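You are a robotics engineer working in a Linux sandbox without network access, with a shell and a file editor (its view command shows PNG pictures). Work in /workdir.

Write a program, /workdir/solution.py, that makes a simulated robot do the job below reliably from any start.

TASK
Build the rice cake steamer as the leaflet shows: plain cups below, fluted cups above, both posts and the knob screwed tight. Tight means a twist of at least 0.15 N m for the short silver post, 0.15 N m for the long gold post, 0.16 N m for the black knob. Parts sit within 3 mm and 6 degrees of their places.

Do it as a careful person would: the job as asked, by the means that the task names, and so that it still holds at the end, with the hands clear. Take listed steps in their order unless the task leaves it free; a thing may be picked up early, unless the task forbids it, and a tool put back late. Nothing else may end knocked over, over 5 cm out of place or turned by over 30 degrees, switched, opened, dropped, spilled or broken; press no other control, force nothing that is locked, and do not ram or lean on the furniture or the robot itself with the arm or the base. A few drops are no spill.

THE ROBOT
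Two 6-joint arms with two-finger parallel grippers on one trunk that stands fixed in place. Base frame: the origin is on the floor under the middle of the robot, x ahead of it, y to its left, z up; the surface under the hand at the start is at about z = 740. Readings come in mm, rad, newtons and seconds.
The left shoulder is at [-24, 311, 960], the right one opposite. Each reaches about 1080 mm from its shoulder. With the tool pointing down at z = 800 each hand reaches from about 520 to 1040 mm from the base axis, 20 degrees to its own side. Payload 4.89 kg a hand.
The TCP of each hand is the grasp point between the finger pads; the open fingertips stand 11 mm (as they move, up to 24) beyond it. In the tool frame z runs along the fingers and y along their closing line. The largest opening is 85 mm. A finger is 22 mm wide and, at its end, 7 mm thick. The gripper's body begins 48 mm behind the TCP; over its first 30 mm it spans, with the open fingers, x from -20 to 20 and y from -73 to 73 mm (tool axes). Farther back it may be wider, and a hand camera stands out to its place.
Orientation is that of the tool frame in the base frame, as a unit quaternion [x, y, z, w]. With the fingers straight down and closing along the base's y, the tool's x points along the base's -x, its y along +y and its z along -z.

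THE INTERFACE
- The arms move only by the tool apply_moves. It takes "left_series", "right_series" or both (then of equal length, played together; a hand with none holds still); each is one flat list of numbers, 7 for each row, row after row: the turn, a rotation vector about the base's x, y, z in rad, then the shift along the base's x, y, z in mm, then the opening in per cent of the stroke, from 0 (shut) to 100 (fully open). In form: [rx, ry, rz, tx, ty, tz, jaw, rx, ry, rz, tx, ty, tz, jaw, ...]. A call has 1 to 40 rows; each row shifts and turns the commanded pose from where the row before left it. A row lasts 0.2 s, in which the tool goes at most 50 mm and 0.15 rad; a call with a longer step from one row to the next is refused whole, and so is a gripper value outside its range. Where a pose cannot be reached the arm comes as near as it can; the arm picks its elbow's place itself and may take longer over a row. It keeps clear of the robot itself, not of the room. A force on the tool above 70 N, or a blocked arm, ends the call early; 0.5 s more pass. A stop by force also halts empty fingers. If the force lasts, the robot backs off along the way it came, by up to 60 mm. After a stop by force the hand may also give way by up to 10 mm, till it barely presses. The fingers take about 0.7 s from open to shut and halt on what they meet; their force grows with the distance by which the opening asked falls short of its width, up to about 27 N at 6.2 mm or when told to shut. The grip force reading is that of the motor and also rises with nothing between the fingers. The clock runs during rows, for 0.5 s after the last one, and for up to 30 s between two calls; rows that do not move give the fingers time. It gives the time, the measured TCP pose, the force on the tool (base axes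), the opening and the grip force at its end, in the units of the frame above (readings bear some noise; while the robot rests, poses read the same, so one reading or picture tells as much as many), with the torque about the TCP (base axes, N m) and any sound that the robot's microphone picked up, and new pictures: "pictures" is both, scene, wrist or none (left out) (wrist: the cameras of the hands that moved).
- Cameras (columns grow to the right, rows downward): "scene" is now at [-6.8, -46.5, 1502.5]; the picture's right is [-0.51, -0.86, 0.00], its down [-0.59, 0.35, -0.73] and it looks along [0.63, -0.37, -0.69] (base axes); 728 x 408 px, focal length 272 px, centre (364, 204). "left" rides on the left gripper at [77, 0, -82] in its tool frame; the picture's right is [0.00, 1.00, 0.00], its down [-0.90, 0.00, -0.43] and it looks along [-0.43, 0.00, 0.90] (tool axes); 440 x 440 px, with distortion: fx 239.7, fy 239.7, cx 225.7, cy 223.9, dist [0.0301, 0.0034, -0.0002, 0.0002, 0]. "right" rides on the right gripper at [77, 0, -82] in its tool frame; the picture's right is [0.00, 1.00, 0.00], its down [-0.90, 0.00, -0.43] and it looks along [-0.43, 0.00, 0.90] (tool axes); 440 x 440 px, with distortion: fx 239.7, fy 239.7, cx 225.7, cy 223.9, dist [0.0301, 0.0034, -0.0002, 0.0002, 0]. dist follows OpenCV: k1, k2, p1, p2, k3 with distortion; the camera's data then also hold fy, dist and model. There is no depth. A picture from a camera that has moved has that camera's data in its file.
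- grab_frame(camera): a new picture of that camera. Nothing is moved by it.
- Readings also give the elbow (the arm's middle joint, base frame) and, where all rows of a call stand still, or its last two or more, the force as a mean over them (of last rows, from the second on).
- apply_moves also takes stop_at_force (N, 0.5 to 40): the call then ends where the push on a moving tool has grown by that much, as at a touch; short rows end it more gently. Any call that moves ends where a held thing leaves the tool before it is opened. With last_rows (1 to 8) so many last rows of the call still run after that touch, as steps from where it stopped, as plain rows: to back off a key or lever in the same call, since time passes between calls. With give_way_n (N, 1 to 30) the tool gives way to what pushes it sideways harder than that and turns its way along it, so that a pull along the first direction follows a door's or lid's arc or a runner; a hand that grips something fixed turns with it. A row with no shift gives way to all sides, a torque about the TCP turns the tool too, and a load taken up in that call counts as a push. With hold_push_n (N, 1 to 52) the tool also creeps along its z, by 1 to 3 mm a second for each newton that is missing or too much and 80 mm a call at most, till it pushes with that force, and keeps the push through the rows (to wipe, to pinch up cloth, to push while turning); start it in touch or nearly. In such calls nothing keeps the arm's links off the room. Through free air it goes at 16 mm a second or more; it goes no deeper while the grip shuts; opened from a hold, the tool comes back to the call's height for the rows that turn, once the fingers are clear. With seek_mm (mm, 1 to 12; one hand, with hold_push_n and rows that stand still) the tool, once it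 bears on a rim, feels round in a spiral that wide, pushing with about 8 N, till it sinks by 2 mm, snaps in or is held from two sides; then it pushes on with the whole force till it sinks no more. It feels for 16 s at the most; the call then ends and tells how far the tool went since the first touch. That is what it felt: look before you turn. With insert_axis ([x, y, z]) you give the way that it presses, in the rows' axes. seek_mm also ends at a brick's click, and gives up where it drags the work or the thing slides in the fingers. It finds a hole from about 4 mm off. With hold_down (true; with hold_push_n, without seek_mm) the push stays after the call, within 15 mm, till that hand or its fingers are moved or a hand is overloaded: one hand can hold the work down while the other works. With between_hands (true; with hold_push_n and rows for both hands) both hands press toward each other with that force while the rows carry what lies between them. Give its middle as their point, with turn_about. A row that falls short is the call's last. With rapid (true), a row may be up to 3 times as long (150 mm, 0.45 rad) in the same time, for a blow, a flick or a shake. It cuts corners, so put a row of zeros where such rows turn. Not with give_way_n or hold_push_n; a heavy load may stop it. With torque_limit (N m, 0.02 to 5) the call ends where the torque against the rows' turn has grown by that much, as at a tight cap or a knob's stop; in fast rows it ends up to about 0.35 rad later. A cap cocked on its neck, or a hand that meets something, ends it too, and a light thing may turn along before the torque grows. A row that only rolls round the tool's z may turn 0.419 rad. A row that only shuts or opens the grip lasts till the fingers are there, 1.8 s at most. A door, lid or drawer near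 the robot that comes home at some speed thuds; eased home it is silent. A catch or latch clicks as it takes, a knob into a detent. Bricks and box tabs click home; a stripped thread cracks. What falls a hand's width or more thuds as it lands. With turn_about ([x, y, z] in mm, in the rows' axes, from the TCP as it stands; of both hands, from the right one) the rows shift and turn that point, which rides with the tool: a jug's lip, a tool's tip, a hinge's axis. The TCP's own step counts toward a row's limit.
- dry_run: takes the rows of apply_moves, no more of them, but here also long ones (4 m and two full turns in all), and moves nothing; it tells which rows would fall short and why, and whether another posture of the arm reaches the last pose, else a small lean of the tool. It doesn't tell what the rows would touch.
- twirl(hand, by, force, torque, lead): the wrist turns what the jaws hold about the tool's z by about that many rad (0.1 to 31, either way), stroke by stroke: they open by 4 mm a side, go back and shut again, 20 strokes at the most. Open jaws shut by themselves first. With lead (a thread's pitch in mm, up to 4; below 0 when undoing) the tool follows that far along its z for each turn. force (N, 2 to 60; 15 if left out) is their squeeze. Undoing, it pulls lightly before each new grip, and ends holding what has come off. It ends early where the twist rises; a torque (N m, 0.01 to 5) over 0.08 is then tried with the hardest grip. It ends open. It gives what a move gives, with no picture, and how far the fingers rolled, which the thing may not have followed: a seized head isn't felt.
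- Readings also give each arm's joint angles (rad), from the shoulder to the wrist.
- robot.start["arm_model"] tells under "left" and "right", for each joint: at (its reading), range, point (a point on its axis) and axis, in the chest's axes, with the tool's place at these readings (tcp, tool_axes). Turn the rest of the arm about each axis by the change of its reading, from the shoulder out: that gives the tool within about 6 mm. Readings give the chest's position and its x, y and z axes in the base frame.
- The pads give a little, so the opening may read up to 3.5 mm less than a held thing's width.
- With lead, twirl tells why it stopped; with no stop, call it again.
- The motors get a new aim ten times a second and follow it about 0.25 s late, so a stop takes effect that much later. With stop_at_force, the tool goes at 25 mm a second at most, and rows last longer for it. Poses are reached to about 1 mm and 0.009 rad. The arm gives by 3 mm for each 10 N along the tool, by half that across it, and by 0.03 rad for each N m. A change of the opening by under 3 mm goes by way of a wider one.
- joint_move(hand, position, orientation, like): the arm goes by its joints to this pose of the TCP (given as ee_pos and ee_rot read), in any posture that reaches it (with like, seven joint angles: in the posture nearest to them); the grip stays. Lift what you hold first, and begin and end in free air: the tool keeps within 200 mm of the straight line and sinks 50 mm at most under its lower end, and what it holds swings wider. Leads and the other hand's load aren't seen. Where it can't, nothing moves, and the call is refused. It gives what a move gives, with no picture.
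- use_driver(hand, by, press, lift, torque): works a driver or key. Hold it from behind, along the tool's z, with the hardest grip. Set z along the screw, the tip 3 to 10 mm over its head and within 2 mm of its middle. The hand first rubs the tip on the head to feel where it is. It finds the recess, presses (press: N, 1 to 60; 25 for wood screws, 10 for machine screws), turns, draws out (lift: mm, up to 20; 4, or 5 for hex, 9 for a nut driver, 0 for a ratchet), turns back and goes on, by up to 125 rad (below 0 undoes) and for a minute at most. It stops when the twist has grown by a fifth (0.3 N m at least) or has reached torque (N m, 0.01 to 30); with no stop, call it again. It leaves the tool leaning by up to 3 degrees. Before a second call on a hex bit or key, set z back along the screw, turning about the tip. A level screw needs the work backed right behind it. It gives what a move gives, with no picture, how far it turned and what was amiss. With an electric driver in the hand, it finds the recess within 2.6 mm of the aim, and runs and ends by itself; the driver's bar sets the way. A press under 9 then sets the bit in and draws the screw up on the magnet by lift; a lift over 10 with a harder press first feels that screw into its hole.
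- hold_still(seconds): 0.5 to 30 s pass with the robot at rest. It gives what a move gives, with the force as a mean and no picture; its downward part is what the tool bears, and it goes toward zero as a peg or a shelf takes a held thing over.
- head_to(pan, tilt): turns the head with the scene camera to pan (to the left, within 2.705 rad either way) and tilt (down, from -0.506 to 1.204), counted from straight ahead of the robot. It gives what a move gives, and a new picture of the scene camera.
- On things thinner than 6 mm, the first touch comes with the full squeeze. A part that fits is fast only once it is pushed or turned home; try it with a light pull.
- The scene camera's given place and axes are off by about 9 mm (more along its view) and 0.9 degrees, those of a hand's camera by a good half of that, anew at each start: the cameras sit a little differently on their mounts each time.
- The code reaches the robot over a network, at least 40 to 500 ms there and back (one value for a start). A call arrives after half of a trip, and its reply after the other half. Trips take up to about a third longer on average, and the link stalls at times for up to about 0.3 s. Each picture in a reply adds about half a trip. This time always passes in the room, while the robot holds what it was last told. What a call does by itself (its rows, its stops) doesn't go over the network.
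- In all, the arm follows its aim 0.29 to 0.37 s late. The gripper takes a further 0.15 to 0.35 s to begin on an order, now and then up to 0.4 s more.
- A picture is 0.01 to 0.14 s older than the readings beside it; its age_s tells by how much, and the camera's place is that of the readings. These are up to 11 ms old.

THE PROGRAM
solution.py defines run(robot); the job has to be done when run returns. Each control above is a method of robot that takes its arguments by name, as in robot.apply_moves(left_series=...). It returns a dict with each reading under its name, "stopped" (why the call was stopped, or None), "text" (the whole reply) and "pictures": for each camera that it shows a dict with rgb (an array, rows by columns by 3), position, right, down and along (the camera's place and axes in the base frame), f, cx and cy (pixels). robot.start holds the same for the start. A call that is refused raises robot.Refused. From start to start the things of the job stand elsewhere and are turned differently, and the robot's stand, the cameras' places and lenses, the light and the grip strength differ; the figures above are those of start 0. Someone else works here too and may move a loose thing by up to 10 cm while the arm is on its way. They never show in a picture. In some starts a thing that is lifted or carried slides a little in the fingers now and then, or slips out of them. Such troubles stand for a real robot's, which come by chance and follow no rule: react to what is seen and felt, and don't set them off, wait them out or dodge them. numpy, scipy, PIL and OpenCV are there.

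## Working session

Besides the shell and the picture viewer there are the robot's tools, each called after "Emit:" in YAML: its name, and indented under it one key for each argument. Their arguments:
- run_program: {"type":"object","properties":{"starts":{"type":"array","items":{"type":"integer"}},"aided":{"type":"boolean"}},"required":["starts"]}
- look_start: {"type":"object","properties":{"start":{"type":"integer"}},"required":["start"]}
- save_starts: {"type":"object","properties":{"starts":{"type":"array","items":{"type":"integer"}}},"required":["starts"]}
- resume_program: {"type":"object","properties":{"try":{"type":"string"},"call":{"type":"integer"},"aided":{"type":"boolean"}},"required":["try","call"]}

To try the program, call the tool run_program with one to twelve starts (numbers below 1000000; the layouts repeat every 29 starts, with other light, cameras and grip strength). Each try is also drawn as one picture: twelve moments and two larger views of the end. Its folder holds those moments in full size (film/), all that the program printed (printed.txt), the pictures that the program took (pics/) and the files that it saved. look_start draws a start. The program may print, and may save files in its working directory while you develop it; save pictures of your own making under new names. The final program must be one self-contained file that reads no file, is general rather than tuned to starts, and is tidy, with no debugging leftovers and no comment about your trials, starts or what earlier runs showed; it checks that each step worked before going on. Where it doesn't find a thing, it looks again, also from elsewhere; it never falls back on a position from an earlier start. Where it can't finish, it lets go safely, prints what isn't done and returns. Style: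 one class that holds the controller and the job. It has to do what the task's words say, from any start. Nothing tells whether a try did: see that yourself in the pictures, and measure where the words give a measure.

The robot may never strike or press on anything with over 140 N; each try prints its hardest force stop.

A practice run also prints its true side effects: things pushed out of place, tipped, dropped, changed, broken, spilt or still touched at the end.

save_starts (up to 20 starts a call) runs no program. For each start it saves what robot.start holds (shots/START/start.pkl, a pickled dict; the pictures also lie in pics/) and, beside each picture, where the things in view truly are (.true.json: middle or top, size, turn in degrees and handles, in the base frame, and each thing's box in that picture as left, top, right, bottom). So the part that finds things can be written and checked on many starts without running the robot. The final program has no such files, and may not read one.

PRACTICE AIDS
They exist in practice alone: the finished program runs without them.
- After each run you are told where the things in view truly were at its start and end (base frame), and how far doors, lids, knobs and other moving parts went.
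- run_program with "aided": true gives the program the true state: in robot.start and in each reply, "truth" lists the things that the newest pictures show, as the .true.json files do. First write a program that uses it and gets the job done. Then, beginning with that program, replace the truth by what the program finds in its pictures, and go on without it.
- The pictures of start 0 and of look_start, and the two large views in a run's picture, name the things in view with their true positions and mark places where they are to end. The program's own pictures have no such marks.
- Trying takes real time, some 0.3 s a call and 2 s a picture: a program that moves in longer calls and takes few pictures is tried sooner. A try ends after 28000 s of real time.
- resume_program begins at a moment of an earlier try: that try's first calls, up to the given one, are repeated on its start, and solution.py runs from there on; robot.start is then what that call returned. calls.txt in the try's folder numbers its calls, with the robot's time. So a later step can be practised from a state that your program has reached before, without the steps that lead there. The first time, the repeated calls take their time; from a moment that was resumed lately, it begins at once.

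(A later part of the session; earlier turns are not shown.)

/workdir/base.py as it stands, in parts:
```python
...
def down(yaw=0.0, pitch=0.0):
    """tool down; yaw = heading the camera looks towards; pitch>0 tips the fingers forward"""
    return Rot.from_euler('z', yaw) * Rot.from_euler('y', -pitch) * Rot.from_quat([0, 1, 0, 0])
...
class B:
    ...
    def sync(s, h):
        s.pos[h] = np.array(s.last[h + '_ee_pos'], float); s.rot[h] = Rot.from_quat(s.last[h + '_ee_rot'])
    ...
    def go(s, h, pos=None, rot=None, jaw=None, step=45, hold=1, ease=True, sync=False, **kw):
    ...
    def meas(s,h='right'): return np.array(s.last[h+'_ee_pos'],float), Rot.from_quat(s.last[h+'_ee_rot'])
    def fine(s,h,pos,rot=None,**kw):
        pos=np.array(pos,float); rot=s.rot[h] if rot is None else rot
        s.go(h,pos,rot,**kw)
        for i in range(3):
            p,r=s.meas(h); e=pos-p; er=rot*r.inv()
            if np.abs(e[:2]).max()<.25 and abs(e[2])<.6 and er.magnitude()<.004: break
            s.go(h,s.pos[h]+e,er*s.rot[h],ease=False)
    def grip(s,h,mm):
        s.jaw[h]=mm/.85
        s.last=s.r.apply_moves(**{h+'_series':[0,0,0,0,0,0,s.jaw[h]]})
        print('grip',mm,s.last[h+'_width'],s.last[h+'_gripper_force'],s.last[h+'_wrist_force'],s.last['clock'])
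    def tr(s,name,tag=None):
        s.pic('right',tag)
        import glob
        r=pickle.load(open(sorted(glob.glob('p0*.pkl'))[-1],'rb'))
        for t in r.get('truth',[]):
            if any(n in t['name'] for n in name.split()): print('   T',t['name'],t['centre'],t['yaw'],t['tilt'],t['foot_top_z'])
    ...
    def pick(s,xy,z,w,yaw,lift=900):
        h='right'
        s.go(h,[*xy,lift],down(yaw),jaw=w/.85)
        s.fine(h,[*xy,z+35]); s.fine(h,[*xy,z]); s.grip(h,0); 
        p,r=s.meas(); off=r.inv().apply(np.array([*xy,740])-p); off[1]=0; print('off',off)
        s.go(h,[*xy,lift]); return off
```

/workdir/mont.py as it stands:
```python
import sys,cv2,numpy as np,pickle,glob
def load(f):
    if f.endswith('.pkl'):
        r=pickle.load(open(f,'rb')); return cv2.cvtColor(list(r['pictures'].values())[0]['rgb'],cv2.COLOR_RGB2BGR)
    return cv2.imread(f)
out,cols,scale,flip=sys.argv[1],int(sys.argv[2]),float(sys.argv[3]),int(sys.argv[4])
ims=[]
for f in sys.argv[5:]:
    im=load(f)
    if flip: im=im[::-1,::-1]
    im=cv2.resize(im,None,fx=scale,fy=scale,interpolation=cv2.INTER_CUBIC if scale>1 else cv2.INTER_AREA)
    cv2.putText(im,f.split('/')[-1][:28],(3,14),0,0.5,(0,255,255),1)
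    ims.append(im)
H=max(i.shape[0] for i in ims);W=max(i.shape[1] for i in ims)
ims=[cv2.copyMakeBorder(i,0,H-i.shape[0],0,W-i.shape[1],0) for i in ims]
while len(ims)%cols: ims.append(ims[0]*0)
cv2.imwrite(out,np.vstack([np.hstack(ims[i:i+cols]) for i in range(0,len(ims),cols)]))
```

```bash
cd /workdir; R=runs/006_start0; grep -v "  X" $R/printed.txt | sed 's/(right hand).*tool got//' | cut -c1-150 | head -85; python3 mont.py pics/a.png 5 0.8 0 $R/p*.pkl
```

```text
go [ 30.2 315.8  54.1] 13 None err [-0.9 -0.1 -0.2] [0. 0. 0.] F [0.0, 1.1, 0.2] T [0.01, 0.02, 0.03] w 85.5 0.0
go [ 286.9  212.1 -209.4] 16 None err [0.8 0.1 1.1] [-2.  1. -0.] F [0.0, -0.4, 0.3] T [-0.01, 0.01, -0.05] w 0.1 21.6
go [  0.   0. -32.] 3 None err [1.  0.2 0.3] [-2.  1. -0.] F [-0.1, -0.5, -0.4] T [0.01, -0.01, 0.0] w 0.1 21.6
go [ 0.  0. -8.] 17 stopped in row 14  err [0.1 0.8 4. ] [-2.  1. -0.] F [0.5, 0.1, 0.7] T [0.02, 0.03, 0.03] w 0.1 21.2
go [-1.00e-01 -8.00e-01  1.36e+02] 6 None err [ 0.  -3.2 -1.5] [0. 0. 0.] F [0.3, 0.1, -0.5] T [0.03, -0.04, -0.01] w 0.1 21.1
go [-47.   75.4   0. ] 5 None err [-1.2 -1.   1.5] [-2.  1. -0.] F [0.3, 0.6, -0.1] T [0.03, 0.03, -0.01] w 40.1 0.0
go [  0.   0. -95.] 5 None err [-1.8 -1.7  1. ] [-2.  1. -0.] F [0.1, 0.0, 1.0] T [0.0, 0.03, -0.01] w 40.1 0.1
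go [ 1.8  1.7 -1. ] 2 None err [-1.8 -0.8  1.6] [-4.  2. -1.] F [0.1, 0.0, -0.4] T [0.02, -0.01, 0.01] w 40.1 0.0
go [ 0.1 -0.8 -0.6] 2 None err [-0.4 -2.2  0.6] [ 4. -2. -1.] F [-0.2, -0.9, -0.5] T [0.02, 0.05, 0.0] w 40.1 0.1
go [-1.4  1.3  1. ] 2 None err [-0.4 -1.6  0.8] [ 2. -1. -4.] F [-0.6, -0.1, 0.0] T [0.0, 0.01, 0.04] w 40.1 0.1
go [ -0.4  -2.2 -34.4] 3 None err [-1.8 -0.2  0.7] [ 2. -1. -4.] F [-0.2, -0.1, -1.2] T [0.02, -0.02, 0.0] w 40.1 0.0
go [ 1.8  0.2 -0.7] 2 None err [ 0.1 -0.2  0.4] [ 4. -2.  1.] F [-0.1, -0.5, -0.5] T [-0.01, -0.01, -0.01] w 40.1 0.0
go [-1.8  0.   0.3] 2 None err [0.8 0.3 0.5] [ 1.  2. -1.] F [0.0, 0.0, -0.3] T [0.04, 0.0, 0.01] w 40.1 0.1
go [-0.8 -0.5 -0.1] 2 None err [ 0.5 -0.7  0.6] [ 6. -0. -3.] F [-0.4, 0.6, 0.2] T [0.0, 0.02, 0.0] w 40.1 0.0
grip 0 18.9 26.7 [-0.4, 0.5, 0.3] 26.1
off [ 0.42471686  0.         30.        ]
go [  0.8   0.3 130.5] 6 None err [ 0.3 -1.8  0.2] [ 4.  0. -3.] F [-0.3, -0.6, 0.2] T [-0.03, 0.0, 0.0] w 18.9 26.7
   T red spacer [652.0, -255.0, 882.0] 21.0 0 [870.0, 894.0]
go [ 129.9 -222.6    0. ] 10 None err [ 1.9 -2.6  2.1] [ 4.  0. -3.] F [0.9, 0.0, 0.3] T [0.0, 0.03, -0.04] w 18.9 27.1
go [  0.3  -0.3 -66. ] 4 None err [ 0.9 -1.4  0.5] [ 2. -1. -0.] F [0.1, 0.4, 0.1] T [0.0, 0.01, 0.02] w 18.9 26.5
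go [-0.9  1.4 -0.5] 2 None err [ 0.7 -1.3  0.7] [ 4. -2. -1.] F [0.4, -0.8, 0.3] T [0.03, -0.03, -0.01] w 18.9 26.9
   T steamer water pan [783.0, -477.0, 770.0] -135.0 0 [740.0, 801.0]
   T red spacer [782.0, -476.0, 816.0] 21.0 0 [804.0, 828.0]
go [  0.   0. -10.] 6 None err [ 0.3 -2.2  0.1] [ 4. -2. -1.] F [0.3, -0.2, -0.3] T [-0.02, 0.0, -0.02] w 18.9 26.0
go [  0.   0. -42.] 10 None err [-0.1 -0.9 -0.7] [ 2. -1. -1.] F [0.2, 0.1, 0.6] T [0.0, 0.01, -0.03] w 18.9 26.8
go [ 0.  0. -7.] 8 stopped in row 8  err [ 0.5 -1.6  3.5] [ 2. -1. -1.] F [-0.3, -0.2, 1.2] T [0.0, 0.03, 0.02] w 18.9 27.0
grip 35 34.8 0.1 [-0.2, -0.3, 0.7] 41.3
go [1.00e-01 5.00e-01 1.22e+02] 6 None err [ 0.5 -0.6  0.3] [0. 0. 0.] F [-0.2, 0.6, 0.0] T [-0.02, 0.02, 0.0] w 34.8 0.0
   T steamer water pan [781.0, -476.0, 770.0] -135.0 0 [740.0, 801.0]
   T red spacer [782.0, -476.0, 760.0] 21.0 0 [748.0, 772.0]
go [109.2 356.8   0. ] 15 None err [ 0.4  0.1 -0.5] [ 0.  0. -0.] F [-0.5, 0.1, 0.9] T [-0.01, 0.0, 0.03] w 43.8 0.1
go [  0.    0.  -96.5] 5 None err [ 2.1  0.1 -1.4] [ 2. -1. -0.] F [-0.3, -1.0, -0.5] T [-0.01, -0.02, -0.04] w 43.8 0.0
go [-2.1 -0.1  1.4] 2 None err [ 1.  1. -2.] [ 2. -1. -1.] F [0.7, 0.3, 0.1] T [0.01, -0.03, -0.04] w 43.8 0.0
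go [ 1.1 -0.9  0.6] 2 None err [ 0.8  1.2 -1.5] [ 2. -1. -1.] F [0.2, 0.3, -0.1] T [0.01, 0.01, 0.01] w 43.8 0.1
go [  1.   1. -37.] 3 None err [-0.   0.3 -0.1] [ 2. -1. -1.] F [-0.1, -0.6, 0.4] T [0.01, 0.01, 0.03] w 43.8 0.0
go [ 0.  -0.3  0.1] 2 None err [0.7 0.  0. ] [ 4. -2. -3.] F [0.1, -0.4, -0.8] T [-0.01, 0.02, 0.02] w 43.8 0.2
go [-0.7  0.3 -0.1] 2 None err [ 0.3 -0.5  0. ] [ 6. -2. -4.] F [0.5, 0.3, 0.1] T [0.02, -0.01, 0.0] w 43.8 0.1
go [0.4 0.5 0. ] 2 None err [ 0.1 -0.9  0.5] [ 1.  2. -6.] F [-0.8, -1.0, -0.8] T [0.01, 0.0, 0.03] w 43.8 0.0
grip 0 23.1 26.6 [-0.2, -1.0, 0.8] 57.2
off [ 0.28325988  0.         28.9958495 ]
go [  0.3  -0.5 131.5] 6 None err [-0.   1.8  1. ] [1. 2. 2.] F [-0.1, -0.3, -0.3] T [0.06, 0.04, 0.02] w 22.2 27.3
   T five-hole plate [933.0, -346.0, 748.0] -135.0 0 [740.0, 756.0]
   T five-hole plate [892.0, -119.0, 880.0] 158.0 0 [871.0, 888.0]
go [-109.2 -356.8    0. ] 15 None err [1.1 1.5 0.3] [1. 2. 2.] F [0.0, 0.6, -0.4] T [-0.01, -0.01, 0.02] w 22.2 26.6
go [  0.2  -0.2 -67. ] 4 None err [0.7 0.2 0.4] [ 0.  0. -0.] F [0.0, 0.5, -1.4] T [-0.04, 0.0, -0.01] w 22.2 27.0
go [-0.7 -0.2 -0.4] 2 None err [ 0.6 -0.4 -0.8] [ 0.  0. -1.] F [0.3, -0.3, -0.6] T [0.0, 0.01, 0.02] w 22.2 27.1
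go [0.1 0.6 1.2] 2 None err [ 0.8 -0.2  0.3] [ 0.  0. -1.] F [-0.6, 0.3, -0.2] T [0.0, 0.02, 0.02] w 22.2 26.7
go [-0.3 -0.2 -1.1] 2 None err [ 0.6  0.7 -0.2] [ 0.  0. -4.] F [0.4, 0.2, -0.8] T [0.04, -0.03, 0.0] w 22.2 26.6
   T steamer water pan [781.0, -476.0, 770.0] -135.0 0 [740.0, 801.0]
   T five-hole plate [933.0, -346.0, 748.0] -135.0 0 [740.0, 756.0]
   T five-hole plate [783.0, -477.0, 812.0] 157.0 0 [803.0, 820.0]
go [  0.   0. -10.] 6 stopped in row 4  err [-0.6  0.1  6.7] [ 1.  2. -4.] F [-0.1, 0.5, 0.0] T [-0.01, 0.02, 0.01] w 22.2 27.3
go [  0.   0. -18.] 5 stopped in row 5  err [ 1.6 -0.5  3.6] [-1. -2.  0.] F [0.8, 0.0, 0.7] T [0.03, 0.04, -0.01] w 22.2 27.0
go [ 0.  0. -7.] 8 stopped in row 4  err [0.  0.1 7. ] [0. 0. 2.] F [0.1, -0.4, 1.3] T [0.0, 0.0, 0.02] w 22.2 26.9
grip 40 39.6 0.0 [0.9, 0.4, 0.1] 73.4
go [-0.4  0.3 85. ] 4 None err [-1.1  0.7 -2.3] [ 2. -1.  0.] F [-0.1, 0.1, 0.1] T [-0.05, -0.01, 0.01] w 39.6 0.0
   T steamer water pan [782.0, -478.0, 770.0] -135.0 0 [740.0, 801.0]
   T five-hole plate [933.0, -346.0, 748.0] -135.0 0 [740.0, 756.0]
   T five-hole plate [783.0, -478.0, 794.0] 157.0 1 [785.0, 803.0]
go [  8.6 230.4   0. ] 10 None err [-1.2 -0.4  0.1] [ 1.  2. -0.] F [0.0, 0.2, -0.3] T [0.02, 0.03, -0.02] w 39.6 0.1
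go [  0.   0. -93.] 5 None err [-1.4  0.8 -3.2] [ 1.  2. -0.] F [-0.5, 0.2, 0.1] T [0.0, 0.0, 0.01] w 39.6 0.1
go [ 1.4 -0.8  3.2] 2 None err [-1.1  0.8 -2.3] [ 1.  2. -1.] F [-0.4, -0.1, 0.3] T [0.01, 0.0, -0.02] w 39.6 0.1
go [-0.2  0.  -0.9] 2 None err [ 0.2  0.  -1.1] [ 2.  4. -1.] F [0.2, 0.3, -0.9] T [0.0, 0.0, -0.02] w 39.6 0.1
go [-1.3  0.8 -1.2] 2 None err [-0.1  0.3 -0.9] [ 3.  3. -2.] F [0.4, -0.2, -0.2] T [0.0, 0.01, 0.03] w 39.6 0.0
go [  0.2   0.  -36.1] 3 None err [0.8 0.8 0.6] [ 2.  6. -2.] F [-0.4, 0.4, -0.4] T [0.0, 0.01, 0.01] w 39.6 0.1
go [-0.8 -0.8 -0.6] 2 None err [ 0.7 -0.4 -0.2] [ 1.  2. -4.] F [0.1, 0.2, -0.1] T [0.01, 0.0, 0.03] w 39.6 0.0
go [0.2 1.2 0.8] 2 None err [ 0.3 -0.5 -0.1] [-1. -2. -6.] F [-1.0, 0.0, 0.0] T [-0.01, -0.01, -0.01] w 39.6 0.1
go [ 0.4  0.1 -0.1] 2 None err [ 0.1 -0.7 -0.1] [3. 3. 0.] F [0.2, 0.2, -0.3] T [-0.03, -0.01, 0.0] w 39.6 0.0
grip 0 21.5 26.7 [-0.6, -0.4, -0.6] 88.7
off [-0.05114504  0.         32.00038168]
go [  0.3  -0.5 127.9] 6 None err [-1.2 -0.4  0.3] [1. 4. 0.] F [0.0, -0.2, 0.6] T [0.01, 0.01, 0.02] w 21.5 27.1
   T short silver post [790.0, -247.0, 900.0] -24.0 0 [868.0, 931.0]
   T long gold post [758.0, -212.0, 776.0] -55.0 0 [740.0, 812.0]
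go [  -8.6 -230.4    0. ] 10 None err [ 0.8 -1.4 -1.6] [1. 2. 0.] F [0.3, -0.7, -1.0] T [0.02, -0.01, 0.01] w 21.5 27.1
go [ -0.   0. -64.] 4 None err [ 0.6 -0.9 -1.9] [ 1.  2. -0.] F [0.1, -0.3, -0.8] T [0.01, -0.03, -0.02] w 21.5 26.7
go [-0.6  0.9  1.9] 2 None err [ 0.8 -0.5 -1.5] [ 2.  4. -3.] F [0.2, 0.8, -0.1] T [-0.01, -0.01, 0.01] w 21.5 26.6
go [-0.2 -0.5 -0.4] 2 None err [ 0.9 -0.  -1.1] [ 2.  6. -5.] F [0.0, 0.2, 0.1] T [0.02, 0.01, 0.01] w 21.5 27.0
go [-0.1 -0.5 -0.4] 2 None err [ 0.9 -0.2  0.1] [ 2. -1.  1.] F [-0.4, 0.1, 0.2] T [-0.01, 0.01, 0.02] w 21.5 27.5
   T steamer water pan [782.0, -478.0, 770.0] -135.0 0 [740.0, 801.0]
   T short silver post [783.0, -477.0, 837.0] -24.0 0 [805.0, 868.0]
   T long gold post [758.0, -212.0, 776.0] -55.0 0 [740.0, 812.0]
go [  0.   0. -12.] 13 stopped in row 6  err [0.1 0.5 8.8] [-0. -0.  1.] F [-0.4, -0.4, 1.3] T [0.01, 0.0, -0.02] w 21.5 26.9
   T steamer water pan [782.0, -478.0, 770.0] -135.0 0 [740.0, 801.0]
   T five-hole plate [933.0, -346.0, 748.0] -135.0 0 [740.0, 756.0]
   T five-hole plate [783.0, -478.0, 794.0] 157.0 0 [785.0, 803.0]
```

View /workdir/pics/a.png

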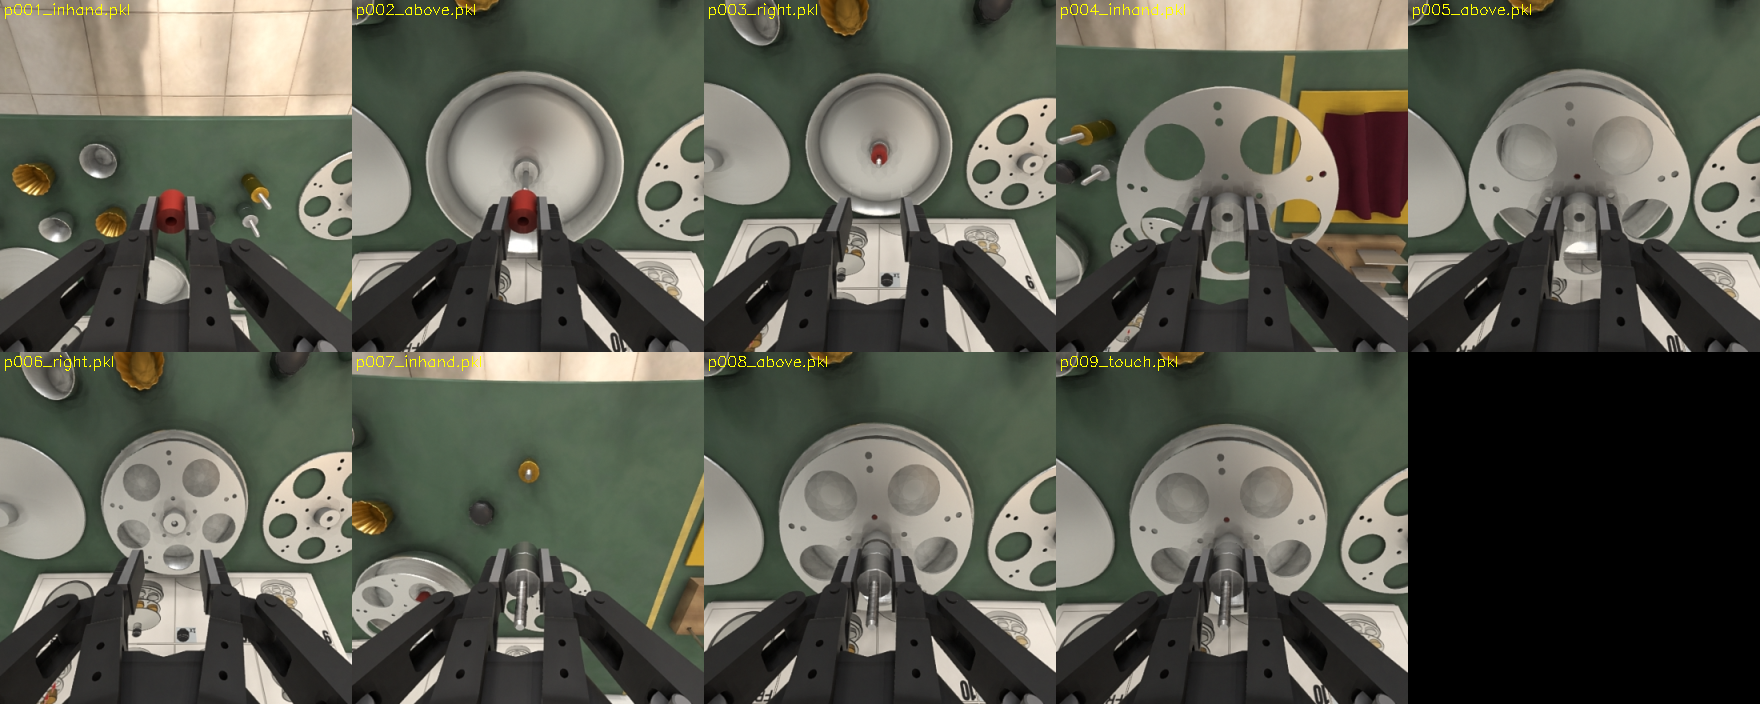

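```bash
cd /workdir; sed -n 42,56p runs/006_start0/calls.txt | tr '\n' ';'; cat base.py > solution.py; cat >> solution.py <<'E'
def run(robot):
    b=B(robot); Y=-np.pi/4; h='right'
    b.go(h,[780,-470,900],down(Y),hold=3)
    def seq(name,rows,n,**kw):
        P=[];p0=b.meas()[0];c=np.zeros(3);Q=[]
        for i in range(n):
            b.last=robot.apply_moves(right_series=[float(x) for r in rows for x in r],**kw)
            c+=np.sum(rows,0)[3:6]; P.append(b.meas()[0]-p0-c); Q.append((b.meas()[1]*down(Y).inv()).as_rotvec()*1000)
        print(name); print(np.array(P).T.round(1)); print(np.array(Q).T.round(0))
    np.set_printoptions(linewidth=200,suppress=True)
    z=[0,0,0,0,0,0,100]
    seq('zero',[z],6)
    seq('tiny',[[0,0,0,0.01,0,0,100]],12)
    seq('x.2',[[0,0,0,0.2,0,0,100]],20)
    seq('y.2',[[0,0,0,0,0.2,0,100]],20)
    seq('-y.2',[[0,0,0,0,-0.2,0,100]],20)
    seq('z-1',[[0,0,0,0,0,-1,100]],20)
    seq('z+5 slow',[[0,0,0,0,0,1,100]]*5,10)
    seq('z-5 slow stop',[[0,0,0,0,0,-1,100]]*5,10,stop_at_force=4)
    seq('z+5 hold',[[0,0,0,0,0,5,100],z,z,z,z],10)
    seq('rot',[[0,0,0.02,0,0,0,100]],10)
E
```

```text
42 66.6 s apply_moves;43 67.6 s apply_moves;44 67.7 s grab_frame;45 69.1 s apply_moves;46 70.7 s apply_moves;47 72.1 s apply_moves;48 73.4 s apply_moves;49 74.9 s apply_moves;50 75.0 s grab_frame;51 77.7 s apply_moves;52 79.4 s apply_moves;53 80.5 s apply_moves;54 81.6 s apply_moves;55 82.7 s apply_moves;56 83.9 s apply_moves;
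```

Emit:
run_program:
  starts: [0]
  aided: true

```text
start 0: the program ran to its end; ended at 151 s after 139 calls; force stops 0; side effects: none; picture: runs/007_start0/film.png
truly, at the start (base frame, mm): steamer water pan middle [783.0, -477.0, 770.0], turned -135.0 degrees; red spacer middle [653.0, -255.0, 752.0], turned 28.0 degrees; five-hole plate middle [933.0, -346.0, 748.0], turned -135.0 degrees; plain silver cup middle [589.0, -329.0, 753.0], turned -47.0 degrees; plain silver cup middle [375.0, -615.0, 753.0], turned 169.0 degrees; plain silver cup middle [483.0, -476.0, 753.0], turned -177.0 degrees; plain silver cup middle [608.0, -462.0, 753.0], turned 49.0 degrees; plain silver cup middle [421.0, -534.0, 753.0], turned 162.0 degrees; five-hole plate middle [892.0, -121.0, 748.0], turned 150.0 degrees; fluted gold cup middle [660.0, -398.0, 753.0], turned 41.0 degrees; fluted gold cup middle [545.0, -410.0, 753.0], turned 20.0 degrees; fluted gold cup middle [526.0, -544.0, 753.0], turned -140.0 degrees; fluted gold cup middle [432.0, -697.0, 753.0], turned 86.0 degrees; fluted gold cup middle [619.0, -809.0, 753.0], turned -21.0 degrees; cone drip cover middle [640.0, -623.0, 759.0], turned 128.0 degrees; short silver post middle [791.0, -247.0, 771.0], turned -24.0 degrees
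truly, at the end (base frame, mm): steamer water pan middle [783.0, -477.0, 770.0], turned -135.0 degrees; red spacer middle [653.0, -255.0, 752.0], turned 28.0 degrees; five-hole plate middle [933.0, -346.0, 748.0], turned -135.0 degrees; plain silver cup middle [589.0, -329.0, 753.0], turned -47.0 degrees; plain silver cup middle [483.0, -476.0, 753.0], turned -177.0 degrees; plain silver cup middle [608.0, -462.0, 753.0], turned 49.0 degrees; five-hole plate middle [892.0, -121.0, 748.0], turned 150.0 degrees; fluted gold cup middle [660.0, -398.0, 753.0], turned 41.0 degrees; fluted gold cup middle [545.0, -410.0, 753.0], turned 20.0 degrees; fluted gold cup middle [526.0, -544.0, 753.0], turned -140.0 degrees; fluted gold cup middle [432.0, -697.0, 753.0], turned 86.0 degrees; cone drip cover middle [640.0, -623.0, 759.0], turned 128.0 degrees; short silver post middle [791.0, -247.0, 771.0], turned -24.0 degrees; long gold post middle [758.0, -212.0, 776.0], turned -55.0 degrees; black knob middle [754.0, -296.0, 752.0], turned -74.0 degrees; leaflet middle [928.0, -623.0, 873.0], turned -135.0 degrees
 3.  3.  3.  3.  3.  3.  3.  3.  3.  3.  3.  3.  3.  3.  3.]
 [-3. -3. -3. -3. -3. -3. -3. -3. -3. -3. -3. -3. -3. -3. -3. -3. -3. -3. -3. -3.]]
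-y.2
[[ 0.   0.  -0.4 -0.4 -0.4 -0.2 -0.6 -0.6 -0.6 -0.6 -0.6 -1.1 -0.8 -0.6 -0.6 -1.  -1.  -1.  -0.4 -0.4]
 [ 0.2  0.4 -0.3  0.   0.1 -1.   0.5  0.6  0.8  1.   1.2  0.6 -0.4 -0.3 -0.1 -0.8 -0.6 -0.4 -0.7 -0.5]
 [ 0.   0.  -0.2 -0.2 -0.2 -0.1 -0.1 -0.1 -0.1 -0.1 -0.1 -0.2 -0.1 -1.1 -0.8 -0.9 -0.9 -0.9 -0.7 -0.6]]
[[-1. -1. -1. -1. -1. -1. -1. -1. -1. -1. -1. -1. -1. -1. -1. -1. -1. -1. -1. -1.]
 [ 3.  3.  3.  3.  3.  3.  3.  3.  3.  3.  3.  3.  3.  3.  3.  3.  3.  3.  3.  3.]
 [-3. -3. -3. -3. -3. -3. -3. -3. -3. -3. -3. -3. -3. -3. -3. -3. -3. -3. -3. -3.]]
z-1
[[ 0.6  0.5  0.7  0.6 -0.1  0.4  0.5  0.5  0.5  0.3  0.2  0.4  0.4  0.4 -1.3 -0.2 -0.1 -0.2 -0.2 -0.2]
 [-0.3 -1.6 -0.7 -0.8  0.   0.9  0.7  0.7  0.6  0.7  0.8  0.7  0.9  0.9  0.3 -0.3 -0.1 -0.1 -0.2 -0.1]
 [-0.2 -0.1 -0.8  0.   0.   1.1  0.   0.4 -0.1 -0.8 -0.8 -0.8 -0.8  0.2  0.5  0.2 -0.4 -0.4  0.7 -0.5]]
[[-1. -1. -1. -1. -1. -1. -1. -1. -1. -1. -1. -1. -1. -1. -1. -1. -1. -1. -1. -1.]
 [ 3.  3.  3.  3.  3.  3.  3.  3.  3.  3.  3.  3.  3.  3.  3.  3.  3.  3.  3.  3.]
 [-3. -3. -3. -3. -3. -3. -3. -3. -3. -3. -3. -3. -3. -3. -3. -3. -3. -3. -3. -3.]]
z+5 slow
[[-0.1 -0.8  0.1  0.  -0.6  0.4  0.4  0.6 -0.5 -1.4]
 [-0.1  0.4 -0.1  0.1  0.6  0.4  1.5  1.4  2.2  0.3]
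 [ 1.4  0.3 -0.6  0.4  0.4  0.6  0.7  0.1  0.9  0.7]]
[[-1. -1. -1. -1. -1. -1. -1. -1. -1. -1.]
 [ 3.  3.  3.  3.  3.  3.  3.  3.  3.  3.]
 [-3. -3. -3. -3. -3. -3. -3. -3. -3. -3.]]
z-5 slow stop
[[ 0.7  0.2  1.9  1.9  1.1  2.   1.1  0.1  1.3  1.5]
 [ 0.7 -0.2  0.3  0.3  0.6  0.5  1.  -0.3  0.5  1.2]
 [-0.4 -0.5  0.5  0.8  0.4  0.3  0.8  0.8  0.7  0. ]]
[[-1. -1. -1. -1. -1. -1. -1. -1. -1. -1.]
 [ 3.  3.  3.  3.  3.  3.  3.  3.  3.  3.]
 [-3. -3. -3. -3. -3. -3. -3. -3. -3. -3.]]
z+5 hold
[[-0.5 -0.4  0.   0.  -0.7  0.9  0.6  0.4  0.8  1.1]
 [-0.9 -0.6  0.  -0.1 -0.7 -0.3 -0.4  1.  -0.6  0.2]
 [-0.3 -0.2  0.6  0.6  0.7 -0.2  0.   0.   0.  -0.2]]
[[-1. -1. -1. -1. -1. -1. -1. -1. -1. -1.]
 [ 3.  3.  3.  3.  3.  3.  3.  3.  3.  3.]
 [-3. -3. -3. -3. -3. -3. -3. -3. -3. -3.]]
rot
[[-0.6 -0.6 -0.5 -0.5 -1.1 -1.1 -1.1 -1.3 -1.2 -0.5]
 [-0.8 -0.6 -0.6 -0.6 -1.6 -1.4 -1.4 -1.2 -1.6 -0.6]
 [ 0.  -0.2 -0.1 -0.1 -0.1  1.   1.   1.2 -0.1 -0.1]]
[[ -1.   1.  -1.   1.  -1.   1.   1.  -1.  -1.   1.]
 [  3.   2.   3.   2.   3.   2.   2.   3.   3.   2.]
 [ 21.  40.  55.  77. 102. 121. 138. 161. 180. 197.]]
```

```bash
cd /workdir; cat $(ls -d runs/* | tail -1)/printed.txt
```

```text
go [ 366.9   72.1 -109.4] 17 None err [-0.7 -0.6 -0.2] [-1.  3. -3.] F [0.3, 0.2, -0.2] T [0.02, 0.0, -0.02] w 85.1 0.1
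zero
[[0.  0.  0.  0.  0.  0. ]
 [0.  0.  0.  0.  0.  0. ]
 [0.1 0.1 0.1 0.1 0.1 0.1]]
[[-1. -1. -1. -1. -1. -1.]
 [ 3.  3.  3.  3.  3.  3.]
 [-3. -3. -3. -3. -3. -3.]]
tiny
[[-0.  -0.  -0.  -0.  -0.  -0.1 -0.1 -0.1 -0.1 -0.1 -0.1 -0.1]
 [ 0.   0.   0.   0.   0.   0.   0.   0.   0.   0.   0.   0. ]
 [ 0.   0.   0.   0.   0.   0.   0.   0.   0.   0.   0.   0. ]]
[[-1. -1. -1. -1. -1. -1. -1. -1. -1. -1. -1. -1.]
 [ 3.  3.  3.  3.  3.  3.  3.  3.  3.  3.  3.  3.]
 [-3. -3. -3. -3. -3. -3. -3. -3. -3. -3. -3. -3.]]
x.2
[[-0.2 -0.5  0.8  1.5  1.4  1.2  0.1 -0.1  1.1  0.7  1.3  1.1  0.5  1.4  1.2  1.4  1.3  1.8  1.5  0.4]
 [ 0.   0.   0.2 -0.5 -0.4 -0.4  0.   0.3  0.9  1.   0.5  0.5 -0.5  0.  -0.2  0.8  0.7  0.1  0.1  0.8]
 [ 0.   0.9 -0.4  0.8  0.8  0.9  0.7  0.  -1.1 -0.7 -0.8 -0.8  0.2  0.1  0.2  0.3  0.3 -0.9 -0.7 -0.3]]
[[-1. -1. -1. -1. -1. -1. -1. -1. -1. -1. -1. -1. -1. -1. -1. -1. -1. -1. -1. -1.]
 [ 3.  3.  3.  3.  3.  3.  3.  3.  3.  3.  3.  3.  3.  3.  3.  3.  3.  3.  3.  3.]
 [-3. -3. -3. -3. -3. -3. -3. -3. -3. -3. -3. -3. -3. -3. -3. -3. -3. -3. -3. -3.]]
y.2
[[ 0.2  0.2  0.2  0.2  0.2 -0.1 -0.1 -0.1  0.5  1.2  1.2  1.2 -0.3 -0.2  0.5  0.5  0.9  0.9  0.9  0.9]
 [-0.4 -0.6 -0.8 -1.  -1.2  0.3  0.  -0.2 -1.  -0.2 -0.4 -0.6 -1.3 -1.4 -0.4 -0.7 -0.1 -0.4 -0.6 -0.8]
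 [ 0.8  0.8  0.8  0.8  0.8  0.7  0.7  0.7  0.7  0.6  0.6  0.6  0.7  0.6  0.6  0.6  0.7  0.7  0.7  0.7]]
[[-1. -1. -1. -1. -1. -1. -1. -1. -1. -1. -1. -1. -1. -1. -1. -1. -1. -1. -1. -1.]
 [ 3.  3.  3.  3.  3.  3.  3.  3.  3.  3.  3.  3.  3.  3.  3.  3.  3.  3.  3.  3.]
 [-3. -3. -3. -3. -3. -3. -3. -3. -3. -3. -3. -3. -3. -3. -3. -3. -3. -3. -3. -3.]]
-y.2
[[ 0.   0.  -0.4 -0.4 -0.4 -0.2 -0.6 -0.6 -0.6 -0.6 -0.6 -1.1 -0.8 -0.6 -0.6 -1.  -1.  -1.  -0.4 -0.4]
 [ 0.2  0.4 -0.3  0.   0.1 -1.   0.5  0.6  0.8  1.   1.2  0.6 -0.4 -0.3 -0.1 -0.8 -0.6 -0.4 -0.7 -0.5]
 [ 0.   0.  -0.2 -0.2 -0.2 -0.1 -0.1 -0.1 -0.1 -0.1 -0.1 -0.2 -0.1 -1.1 -0.8 -0.9 -0.9 -0.9 -0.7 -0.6]]
[[-1. -1. -1. -1. -1. -1. -1. -1. -1. -1. -1. -1. -1. -1. -1. -1. -1. -1. -1. -1.]
 [ 3.  3.  3.  3.  3.  3.  3.  3.  3.  3.  3.  3.  3.  3.  3.  3.  3.  3.  3.  3.]
 [-3. -3. -3. -3. -3. -3. -3. -3. -3. -3. -3. -3. -3. -3. -3. -3. -3. -3. -3. -3.]]
z-1
[[ 0.6  0.5  0.7  0.6 -0.1  0.4  0.5  0.5  0.5  0.3  0.2  0.4  0.4  0.4 -1.3 -0.2 -0.1 -0.2 -0.2 -0.2]
 [-0.3 -1.6 -0.7 -0.8  0.   0.9  0.7  0.7  0.6  0.7  0.8  0.7  0.9  0.9  0.3 -0.3 -0.1 -0.1 -0.2 -0.1]
 [-0.2 -0.1 -0.8  0.   0.   1.1  0.   0.4 -0.1 -0.8 -0.8 -0.8 -0.8  0.2  0.5  0.2 -0.4 -0.4  0.7 -0.5]]
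[[-1. -1. -1. -1. -1. -1. -1. -1. -1. -1. -1. -1. -1. -1. -1. -1. -1. -1. -1. -1.]
 [ 3.  3.  3.  3.  3.  3.  3.  3.  3.  3.  3.  3.  3.  3.  3.  3.  3.  3.  3.  3.]
 [-3. -3. -3. -3. -3. -3. -3. -3. -3. -3. -3. -3. -3. -3. -3. -3. -3. -3. -3. -3.]]
z+5 slow
[[-0.1 -0.8  0.1  0.  -0.6  0.4  0.4  0.6 -0.5 -1.4]
 [-0.1  0.4 -0.1  0.1  0.6  0.4  1.5  1.4  2.2  0.3]
 [ 1.4  0.3 -0.6  0.4  0.4  0.6  0.7  0.1  0.9  0.7]]
[[-1. -1. -1. -1. -1. -1. -1. -1. -1. -1.]
 [ 3.  3.  3.  3.  3.  3.  3.  3.  3.  3.]
 [-3. -3. -3. -3. -3. -3. -3. -3. -3. -3.]]
z-5 slow stop
[[ 0.7  0.2  1.9  1.9  1.1  2.   1.1  0.1  1.3  1.5]
 [ 0.7 -0.2  0.3  0.3  0.6  0.5  1.  -0.3  0.5  1.2]
 [-0.4 -0.5  0.5  0.8  0.4  0.3  0.8  0.8  0.7  0. ]]
[[-1. -1. -1. -1. -1. -1. -1. -1. -1. -1.]
 [ 3.  3.  3.  3.  3.  3.  3.  3.  3.  3.]
 [-3. -3. -3. -3. -3. -3. -3. -3. -3. -3.]]
z+5 hold
[[-0.5 -0.4  0.   0.  -0.7  0.9  0.6  0.4  0.8  1.1]
 [-0.9 -0.6  0.  -0.1 -0.7 -0.3 -0.4  1.  -0.6  0.2]
 [-0.3 -0.2  0.6  0.6  0.7 -0.2  0.   0.   0.  -0.2]]
[[-1. -1. -1. -1. -1. -1. -1. -1. -1. -1.]
 [ 3.  3.  3.  3.  3.  3.  3.  3.  3.  3.]
 [-3. -3. -3. -3. -3. -3. -3. -3. -3. -3.]]
rot
[[-0.6 -0.6 -0.5 -0.5 -1.1 -1.1 -1.1 -1.3 -1.2 -0.5]
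 [-0.8 -0.6 -0.6 -0.6 -1.6 -1.4 -1.4 -1.2 -1.6 -0.6]
 [ 0.  -0.2 -0.1 -0.1 -0.1  1.   1.   1.2 -0.1 -0.1]]
[[ -1.   1.  -1.   1.  -1.   1.   1.  -1.  -1.   1.]
 [  3.   2.   3.   2.   3.   2.   2.   3.   3.   2.]
 [ 21.  40.  55.  77. 102. 121. 138. 161. 180. 197.]]
```

```bash
cd /workdir; cat >> base.py <<'E'
    def call(s,rows,h='right',**kw):
        s.last=s.r.apply_moves(**{h+'_series':[float(x) for r in rows for x in [*r,s.jaw[h]]]},**kw); s.rep(); s.sync(h)
    def rep(s,h='right'):
        l=s.last; print('>',l['clock'],l[h+'_ee_pos'],l[h+'_ee_rot'],'F',l[h+'_wrist_force'],'T',l[h+'_wrist_torque'],'w',l[h+'_width'],l[h+'_gripper_force'],'q7',l[h+'_joint angles'][6])
        print('    ',[x for x in l['text'].split('\n') if not x.startswith(('left_','right_','chest','head','clock','right joints'))], {k:v for k,v in l.items() if not k.startswith(('left_','right_','chest','head','clock','text','pictures','truth','stopped'))})
E
cat base.py > solution.py; cat >> solution.py <<'E'
def run(robot):
    b=B(robot); Y=-np.pi/4; h='right'; b.jaw[h]=0
    Z=[0]*6
    b.call([Z]*3,hold_push_n=8,seek_mm=3); b.tr('plate pan')
    b.call([Z]*3,hold_push_n=8,seek_mm=3); b.tr('plate pan')
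    b.grip(h,40); b.go(h,b.pos[h]+[0,0,100]); b.tr('plate pan')
    b.go(h,[791.45,-246.8,900])
    off=b.pick([791.45,-246.8],772,40,Y); b.tr('post','inhand')
    rod=np.array([782.5,-477.5])
    b.go(h,[*rod,900])
    b.fine(h,np.array([*rod,804])-down(Y).apply(off),down(Y))
    b.call([Z]*3,hold_push_n=6,seek_mm=3); b.tr('post pan plate','touch')
    b.last=robot.twirl(hand=h,by=6.3,force=15,lead=1.0); b.rep(); b.tr('post pan plate')
    b.last=robot.twirl(hand=h,by=12.6,force=15,lead=1.0); b.rep(); b.tr('post pan plate')
E
```

```text
(no output)
```

Emit:
resume_program:
  try: "runs/006_start0"
  call: 47
  aided: true

```text
start 0: the program ran to its end; ended at 208 s after 31 calls; force stops 0; side effects: none; picture: runs/008_start0/film.png
truly, at the start (base frame, mm): steamer water pan middle [783.0, -477.0, 770.0], turned -135.0 degrees; red spacer middle [653.0, -255.0, 752.0], turned 28.0 degrees; five-hole plate middle [933.0, -346.0, 748.0], turned -135.0 degrees; plain silver cup middle [589.0, -329.0, 753.0], turned -47.0 degrees; plain silver cup middle [375.0, -615.0, 753.0], turned 169.0 degrees; plain silver cup middle [483.0, -476.0, 753.0], turned -177.0 degrees; plain silver cup middle [608.0, -462.0, 753.0], turned 49.0 degrees; plain silver cup middle [421.0, -534.0, 753.0], turned 162.0 degrees; five-hole plate middle [892.0, -121.0, 748.0], turned 150.0 degrees; fluted gold cup middle [660.0, -398.0, 753.0], turned 41.0 degrees; fluted gold cup middle [545.0, -410.0, 753.0], turned 20.0 degrees; fluted gold cup middle [526.0, -544.0, 753.0], turned -140.0 degrees; fluted gold cup middle [432.0, -697.0, 753.0], turned 86.0 degrees; fluted gold cup middle [619.0, -809.0, 753.0], turned -21.0 degrees; cone drip cover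 middle [640.0, -623.0, 759.0], turned 128.0 degrees; short silver post middle [791.0, -247.0, 771.0], turned -24.0 degrees
truly, at the end (base frame, mm): steamer water pan middle [784.0, -478.0, 770.0], turned -140.0 degrees; red spacer middle [784.0, -478.0, 760.0], turned 16.0 degrees; five-hole plate middle [933.0, -346.0, 748.0], turned -135.0 degrees; plain silver cup middle [589.0, -329.0, 753.0], turned -47.0 degrees; plain silver cup middle [483.0, -476.0, 753.0], turned -177.0 degrees; plain silver cup middle [608.0, -462.0, 753.0], turned 49.0 degrees; five-hole plate middle [784.0, -478.0, 780.0], turned 149.0 degrees; fluted gold cup middle [660.0, -398.0, 753.0], turned 41.0 degrees; fluted gold cup middle [545.0, -410.0, 753.0], turned 20.0 degrees; fluted gold cup middle [432.0, -697.0, 753.0], turned 86.0 degrees; cone drip cover middle [640.0, -623.0, 759.0], turned 128.0 degrees; short silver post middle [784.0, -478.0, 820.0], turned -26.0 degrees; long gold post middle [758.0, -212.0, 776.0], turned -55.0 degrees; black knob middle [754.0, -296.0, 752.0], turned -74.0 degrees; leaflet middle [928.0, -623.0, 873.0], turned -135.0 degrees; carrying handle middle [1110.0, -177.0, 778.0], turned -135.0 degrees
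776.0] -55.0 0 [740.0, 812.0]
go [  -9.  -230.7    0. ] 10 None err [ 0.7 -1.8 -3.9] [-3. -3. 15.] F [0.1, -0.1, -0.3] T [0.0, 0.01, 0.02] w 21.6 26.5
go [ -0.3   0.3 -62.7] 4 None err [-0.7 -0.2 -3.2] [ 1. -3. 15.] F [-0.4, 1.0, 1.0] T [-0.02, -0.02, -0.02] w 21.6 26.4
go [0.7 0.2 3.2] 2 None err [-0.   0.1 -3. ] [ 2. -5. 21.] F [0.5, -0.6, 0.0] T [0.01, 0.02, 0.04] w 21.6 26.7
go [-0.6 -0.4 -0.2] 2 None err [ 0.6  0.6 -3. ] [-3. -3. 17.] F [0.2, 0.0, -1.2] T [0.0, 0.0, 0.05] w 21.6 26.8
go [-0.6 -0.5 -0. ] 2 None err [ 0.8 -0.1 -2.9] [-2. -6. 14.] F [0.1, -0.4, -0.3] T [-0.02, -0.02, -0.02] w 21.6 26.9
> 127.2 [782.7, -477.5, 825.1] [0.385, 0.923, -0.001, -0.001] F [0.0, 0.2, 0.3] T [-0.03, -0.03, -0.02] w 21.6 26.6 q7 0.525
     ['the right tool went since the first touch: [0.6, 0.0, -9.1]', 'stopped in row 3 (right hand): it sank and bears again, or is held from two sides; the commanded pose is now the measured one'] {"right joints allow a turn about the tool's z of": [2.443, -3.491], 'the right tool went since the first touch': [0.6, 0.0, -9.1]}
   T steamer water pan [783.0, -478.0, 770.0] -132.0 0 [740.0, 801.0]
   T five-hole plate [933.0, -346.0, 748.0] -135.0 0 [740.0, 756.0]
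   T five-hole plate [784.0, -478.0, 780.0] 157.0 0 [772.0, 788.0]
   T short silver post [783.0, -478.0, 823.0] -23.0 0 [792.0, 855.0]
   T long gold post [758.0, -212.0, 776.0] -55.0 0 [740.0, 812.0]
> 156.3 [783.1, -477.1, 824.2] [0.391, 0.92, 0.0, -0.004] F [0.0, -0.2, -0.3] T [0.02, -0.03, 0.0] w 32.6 0.0 q7 0.539
     ['fingers rolled: 6.301', 'strokes: 4'] {'fingers rolled': 6.301, 'strokes': 4}
   T steamer water pan [783.0, -477.0, 770.0] -133.0 0 [740.0, 801.0]
   T five-hole plate [933.0, -346.0, 748.0] -135.0 0 [740.0, 756.0]
   T five-hole plate [784.0, -477.0, 780.0] 155.0 0 [772.0, 788.0]
   T short silver post [783.0, -477.0, 822.0] -24.0 0 [791.0, 854.0]
   T long gold post [758.0, -212.0, 776.0] -55.0 0 [740.0, 812.0]
> 207.7 [782.7, -476.8, 823.7] [0.408, 0.913, 0.005, -0.008] F [0.5, -0.1, -0.3] T [0.0, 0.02, -0.03] w 32.6 0.0 q7 0.572
     ['fingers rolled: 12.601', 'strokes: 6'] {'fingers rolled': 12.601, 'strokes': 6}
   T steamer water pan [784.0, -478.0, 770.0] -140.0 0 [740.0, 801.0]
   T five-hole plate [933.0, -346.0, 748.0] -135.0 0 [740.0, 756.0]
   T five-hole plate [784.0, -478.0, 780.0] 149.0 0 [772.0, 788.0]
   T short silver post [784.0, -478.0, 820.0] -26.0 0 [789.0, 852.0]
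   T long gold post [758.0, -212.0, 776.0] -55.0 0 [740.0, 812.0]
```

```bash
cd /workdir; grep -v "^go" $(ls -d runs/* | tail -1)/printed.txt | head -22
```

```text
> 77.5 [782.2, -478.6, 800.6] [0.384, 0.924, -0.001, 0.001] F [1.1, -0.2, 0.9] T [-0.03, -0.02, -0.01] w 21.9 26.5 q7 0.52
     ['the right tool went since the first touch: [-0.4, -2.0, -14.0]', 'stopped in row 3 (right hand): it sank and bears again, or is held from two sides; the commanded pose is now the measured one'] {"right joints allow a turn about the tool's z of": [2.443, -3.491], 'the right tool went since the first touch': [-0.4, -2.0, -14.0]}
   T steamer water pan [783.0, -480.0, 770.0] -135.0 0 [740.0, 801.0]
   T five-hole plate [933.0, -346.0, 748.0] -135.0 0 [740.0, 756.0]
   T five-hole plate [783.0, -480.0, 780.0] 158.0 0 [772.0, 788.0]
> 95.0 [784.8, -475.9, 800.6] [0.392, 0.92, -0.001, 0.0] F [-1.8, 1.0, 5.2] T [0.03, 0.02, 0.02] w 21.9 27.1 q7 0.543
     ['the right tool went since the first touch: [2.4, 2.8, -0.1]'] {"right joints allow a turn about the tool's z of": [2.443, -3.491], 'the right tool went since the first touch': [2.4, 2.8, -0.1]}
   T steamer water pan [785.0, -477.0, 770.0] -132.0 0 [740.0, 801.0]
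   T five-hole plate [933.0, -346.0, 748.0] -135.0 0 [740.0, 756.0]
   T five-hole plate [786.0, -477.0, 780.0] 157.0 0 [772.0, 788.0]
grip 40 39.5 0.0 [-0.3, -0.2, 1.0] 96.8
   T steamer water pan [785.0, -477.0, 770.0] -132.0 0 [740.0, 801.0]
   T five-hole plate [933.0, -346.0, 748.0] -135.0 0 [740.0, 756.0]
   T five-hole plate [786.0, -477.0, 780.0] 157.0 0 [772.0, 788.0]
grip 0 21.6 26.9 [0.3, 0.5, -0.6] 113.5
off [-0.46654928  0.         33.2879062 ]
   T short silver post [792.0, -249.0, 897.0] -24.0 0 [865.0, 928.0]
   T long gold post [758.0, -212.0, 776.0] -55.0 0 [740.0, 812.0]
> 127.2 [782.7, -477.5, 825.1] [0.385, 0.923, -0.001, -0.001] F [0.0, 0.2, 0.3] T [-0.03, -0.03, -0.02] w 21.6 26.6 q7 0.525
     ['the right tool went since the first touch: [0.6, 0.0, -9.1]', 'stopped in row 3 (right hand): it sank and bears again, or is held from two sides; the commanded pose is now the measured one'] {"right joints allow a turn about the tool's z of": [2.443, -3.491], 'the right tool went since the first touch': [0.6, 0.0, -9.1]}
   T steamer water pan [783.0, -478.0, 770.0] -132.0 0 [740.0, 801.0]
   T five-hole plate [933.0, -346.0, 748.0] -135.0 0 [740.0, 756.0]
```

```bash
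cd /workdir; tail -5 runs/008_start0/calls.txt; cat base.py > solution.py; cat >> solution.py <<'E'
def run(robot):
    b=B(robot); Y=-np.pi/4; h='right'; b.jaw[h]=32.6/.85
    Z=[0]*6
    print(robot.start['text'])
    for k in range(2):
        b.go(h,[783.3,-477.4,822],down(Y+2.2)); b.grip(h,0)
        b.call([Z]*5,hold_push_n=10)
        for i in range(8):
            b.call([[0,0,-.1,0,0,0]]*5+[Z]*3,hold_push_n=10,torque_limit=.25); b.tr('silver pan')
            if b.last['stopped']: break
        s=b.last['stopped']
        if s:
            b.last=robot.hold_still(seconds=1); b.rep()
            for i in range(8):
                b.call([[0,0,-.02,0,0,0]]*3+[Z]*4,hold_push_n=10); b.tr('post pan')
            break
        b.grip(h,33); b.sync(h)
E
```

```text
74 127.3 s grab_frame
75 156.3 s twirl
76 156.3 s grab_frame
77 207.7 s twirl
78 207.8 s grab_frame
```

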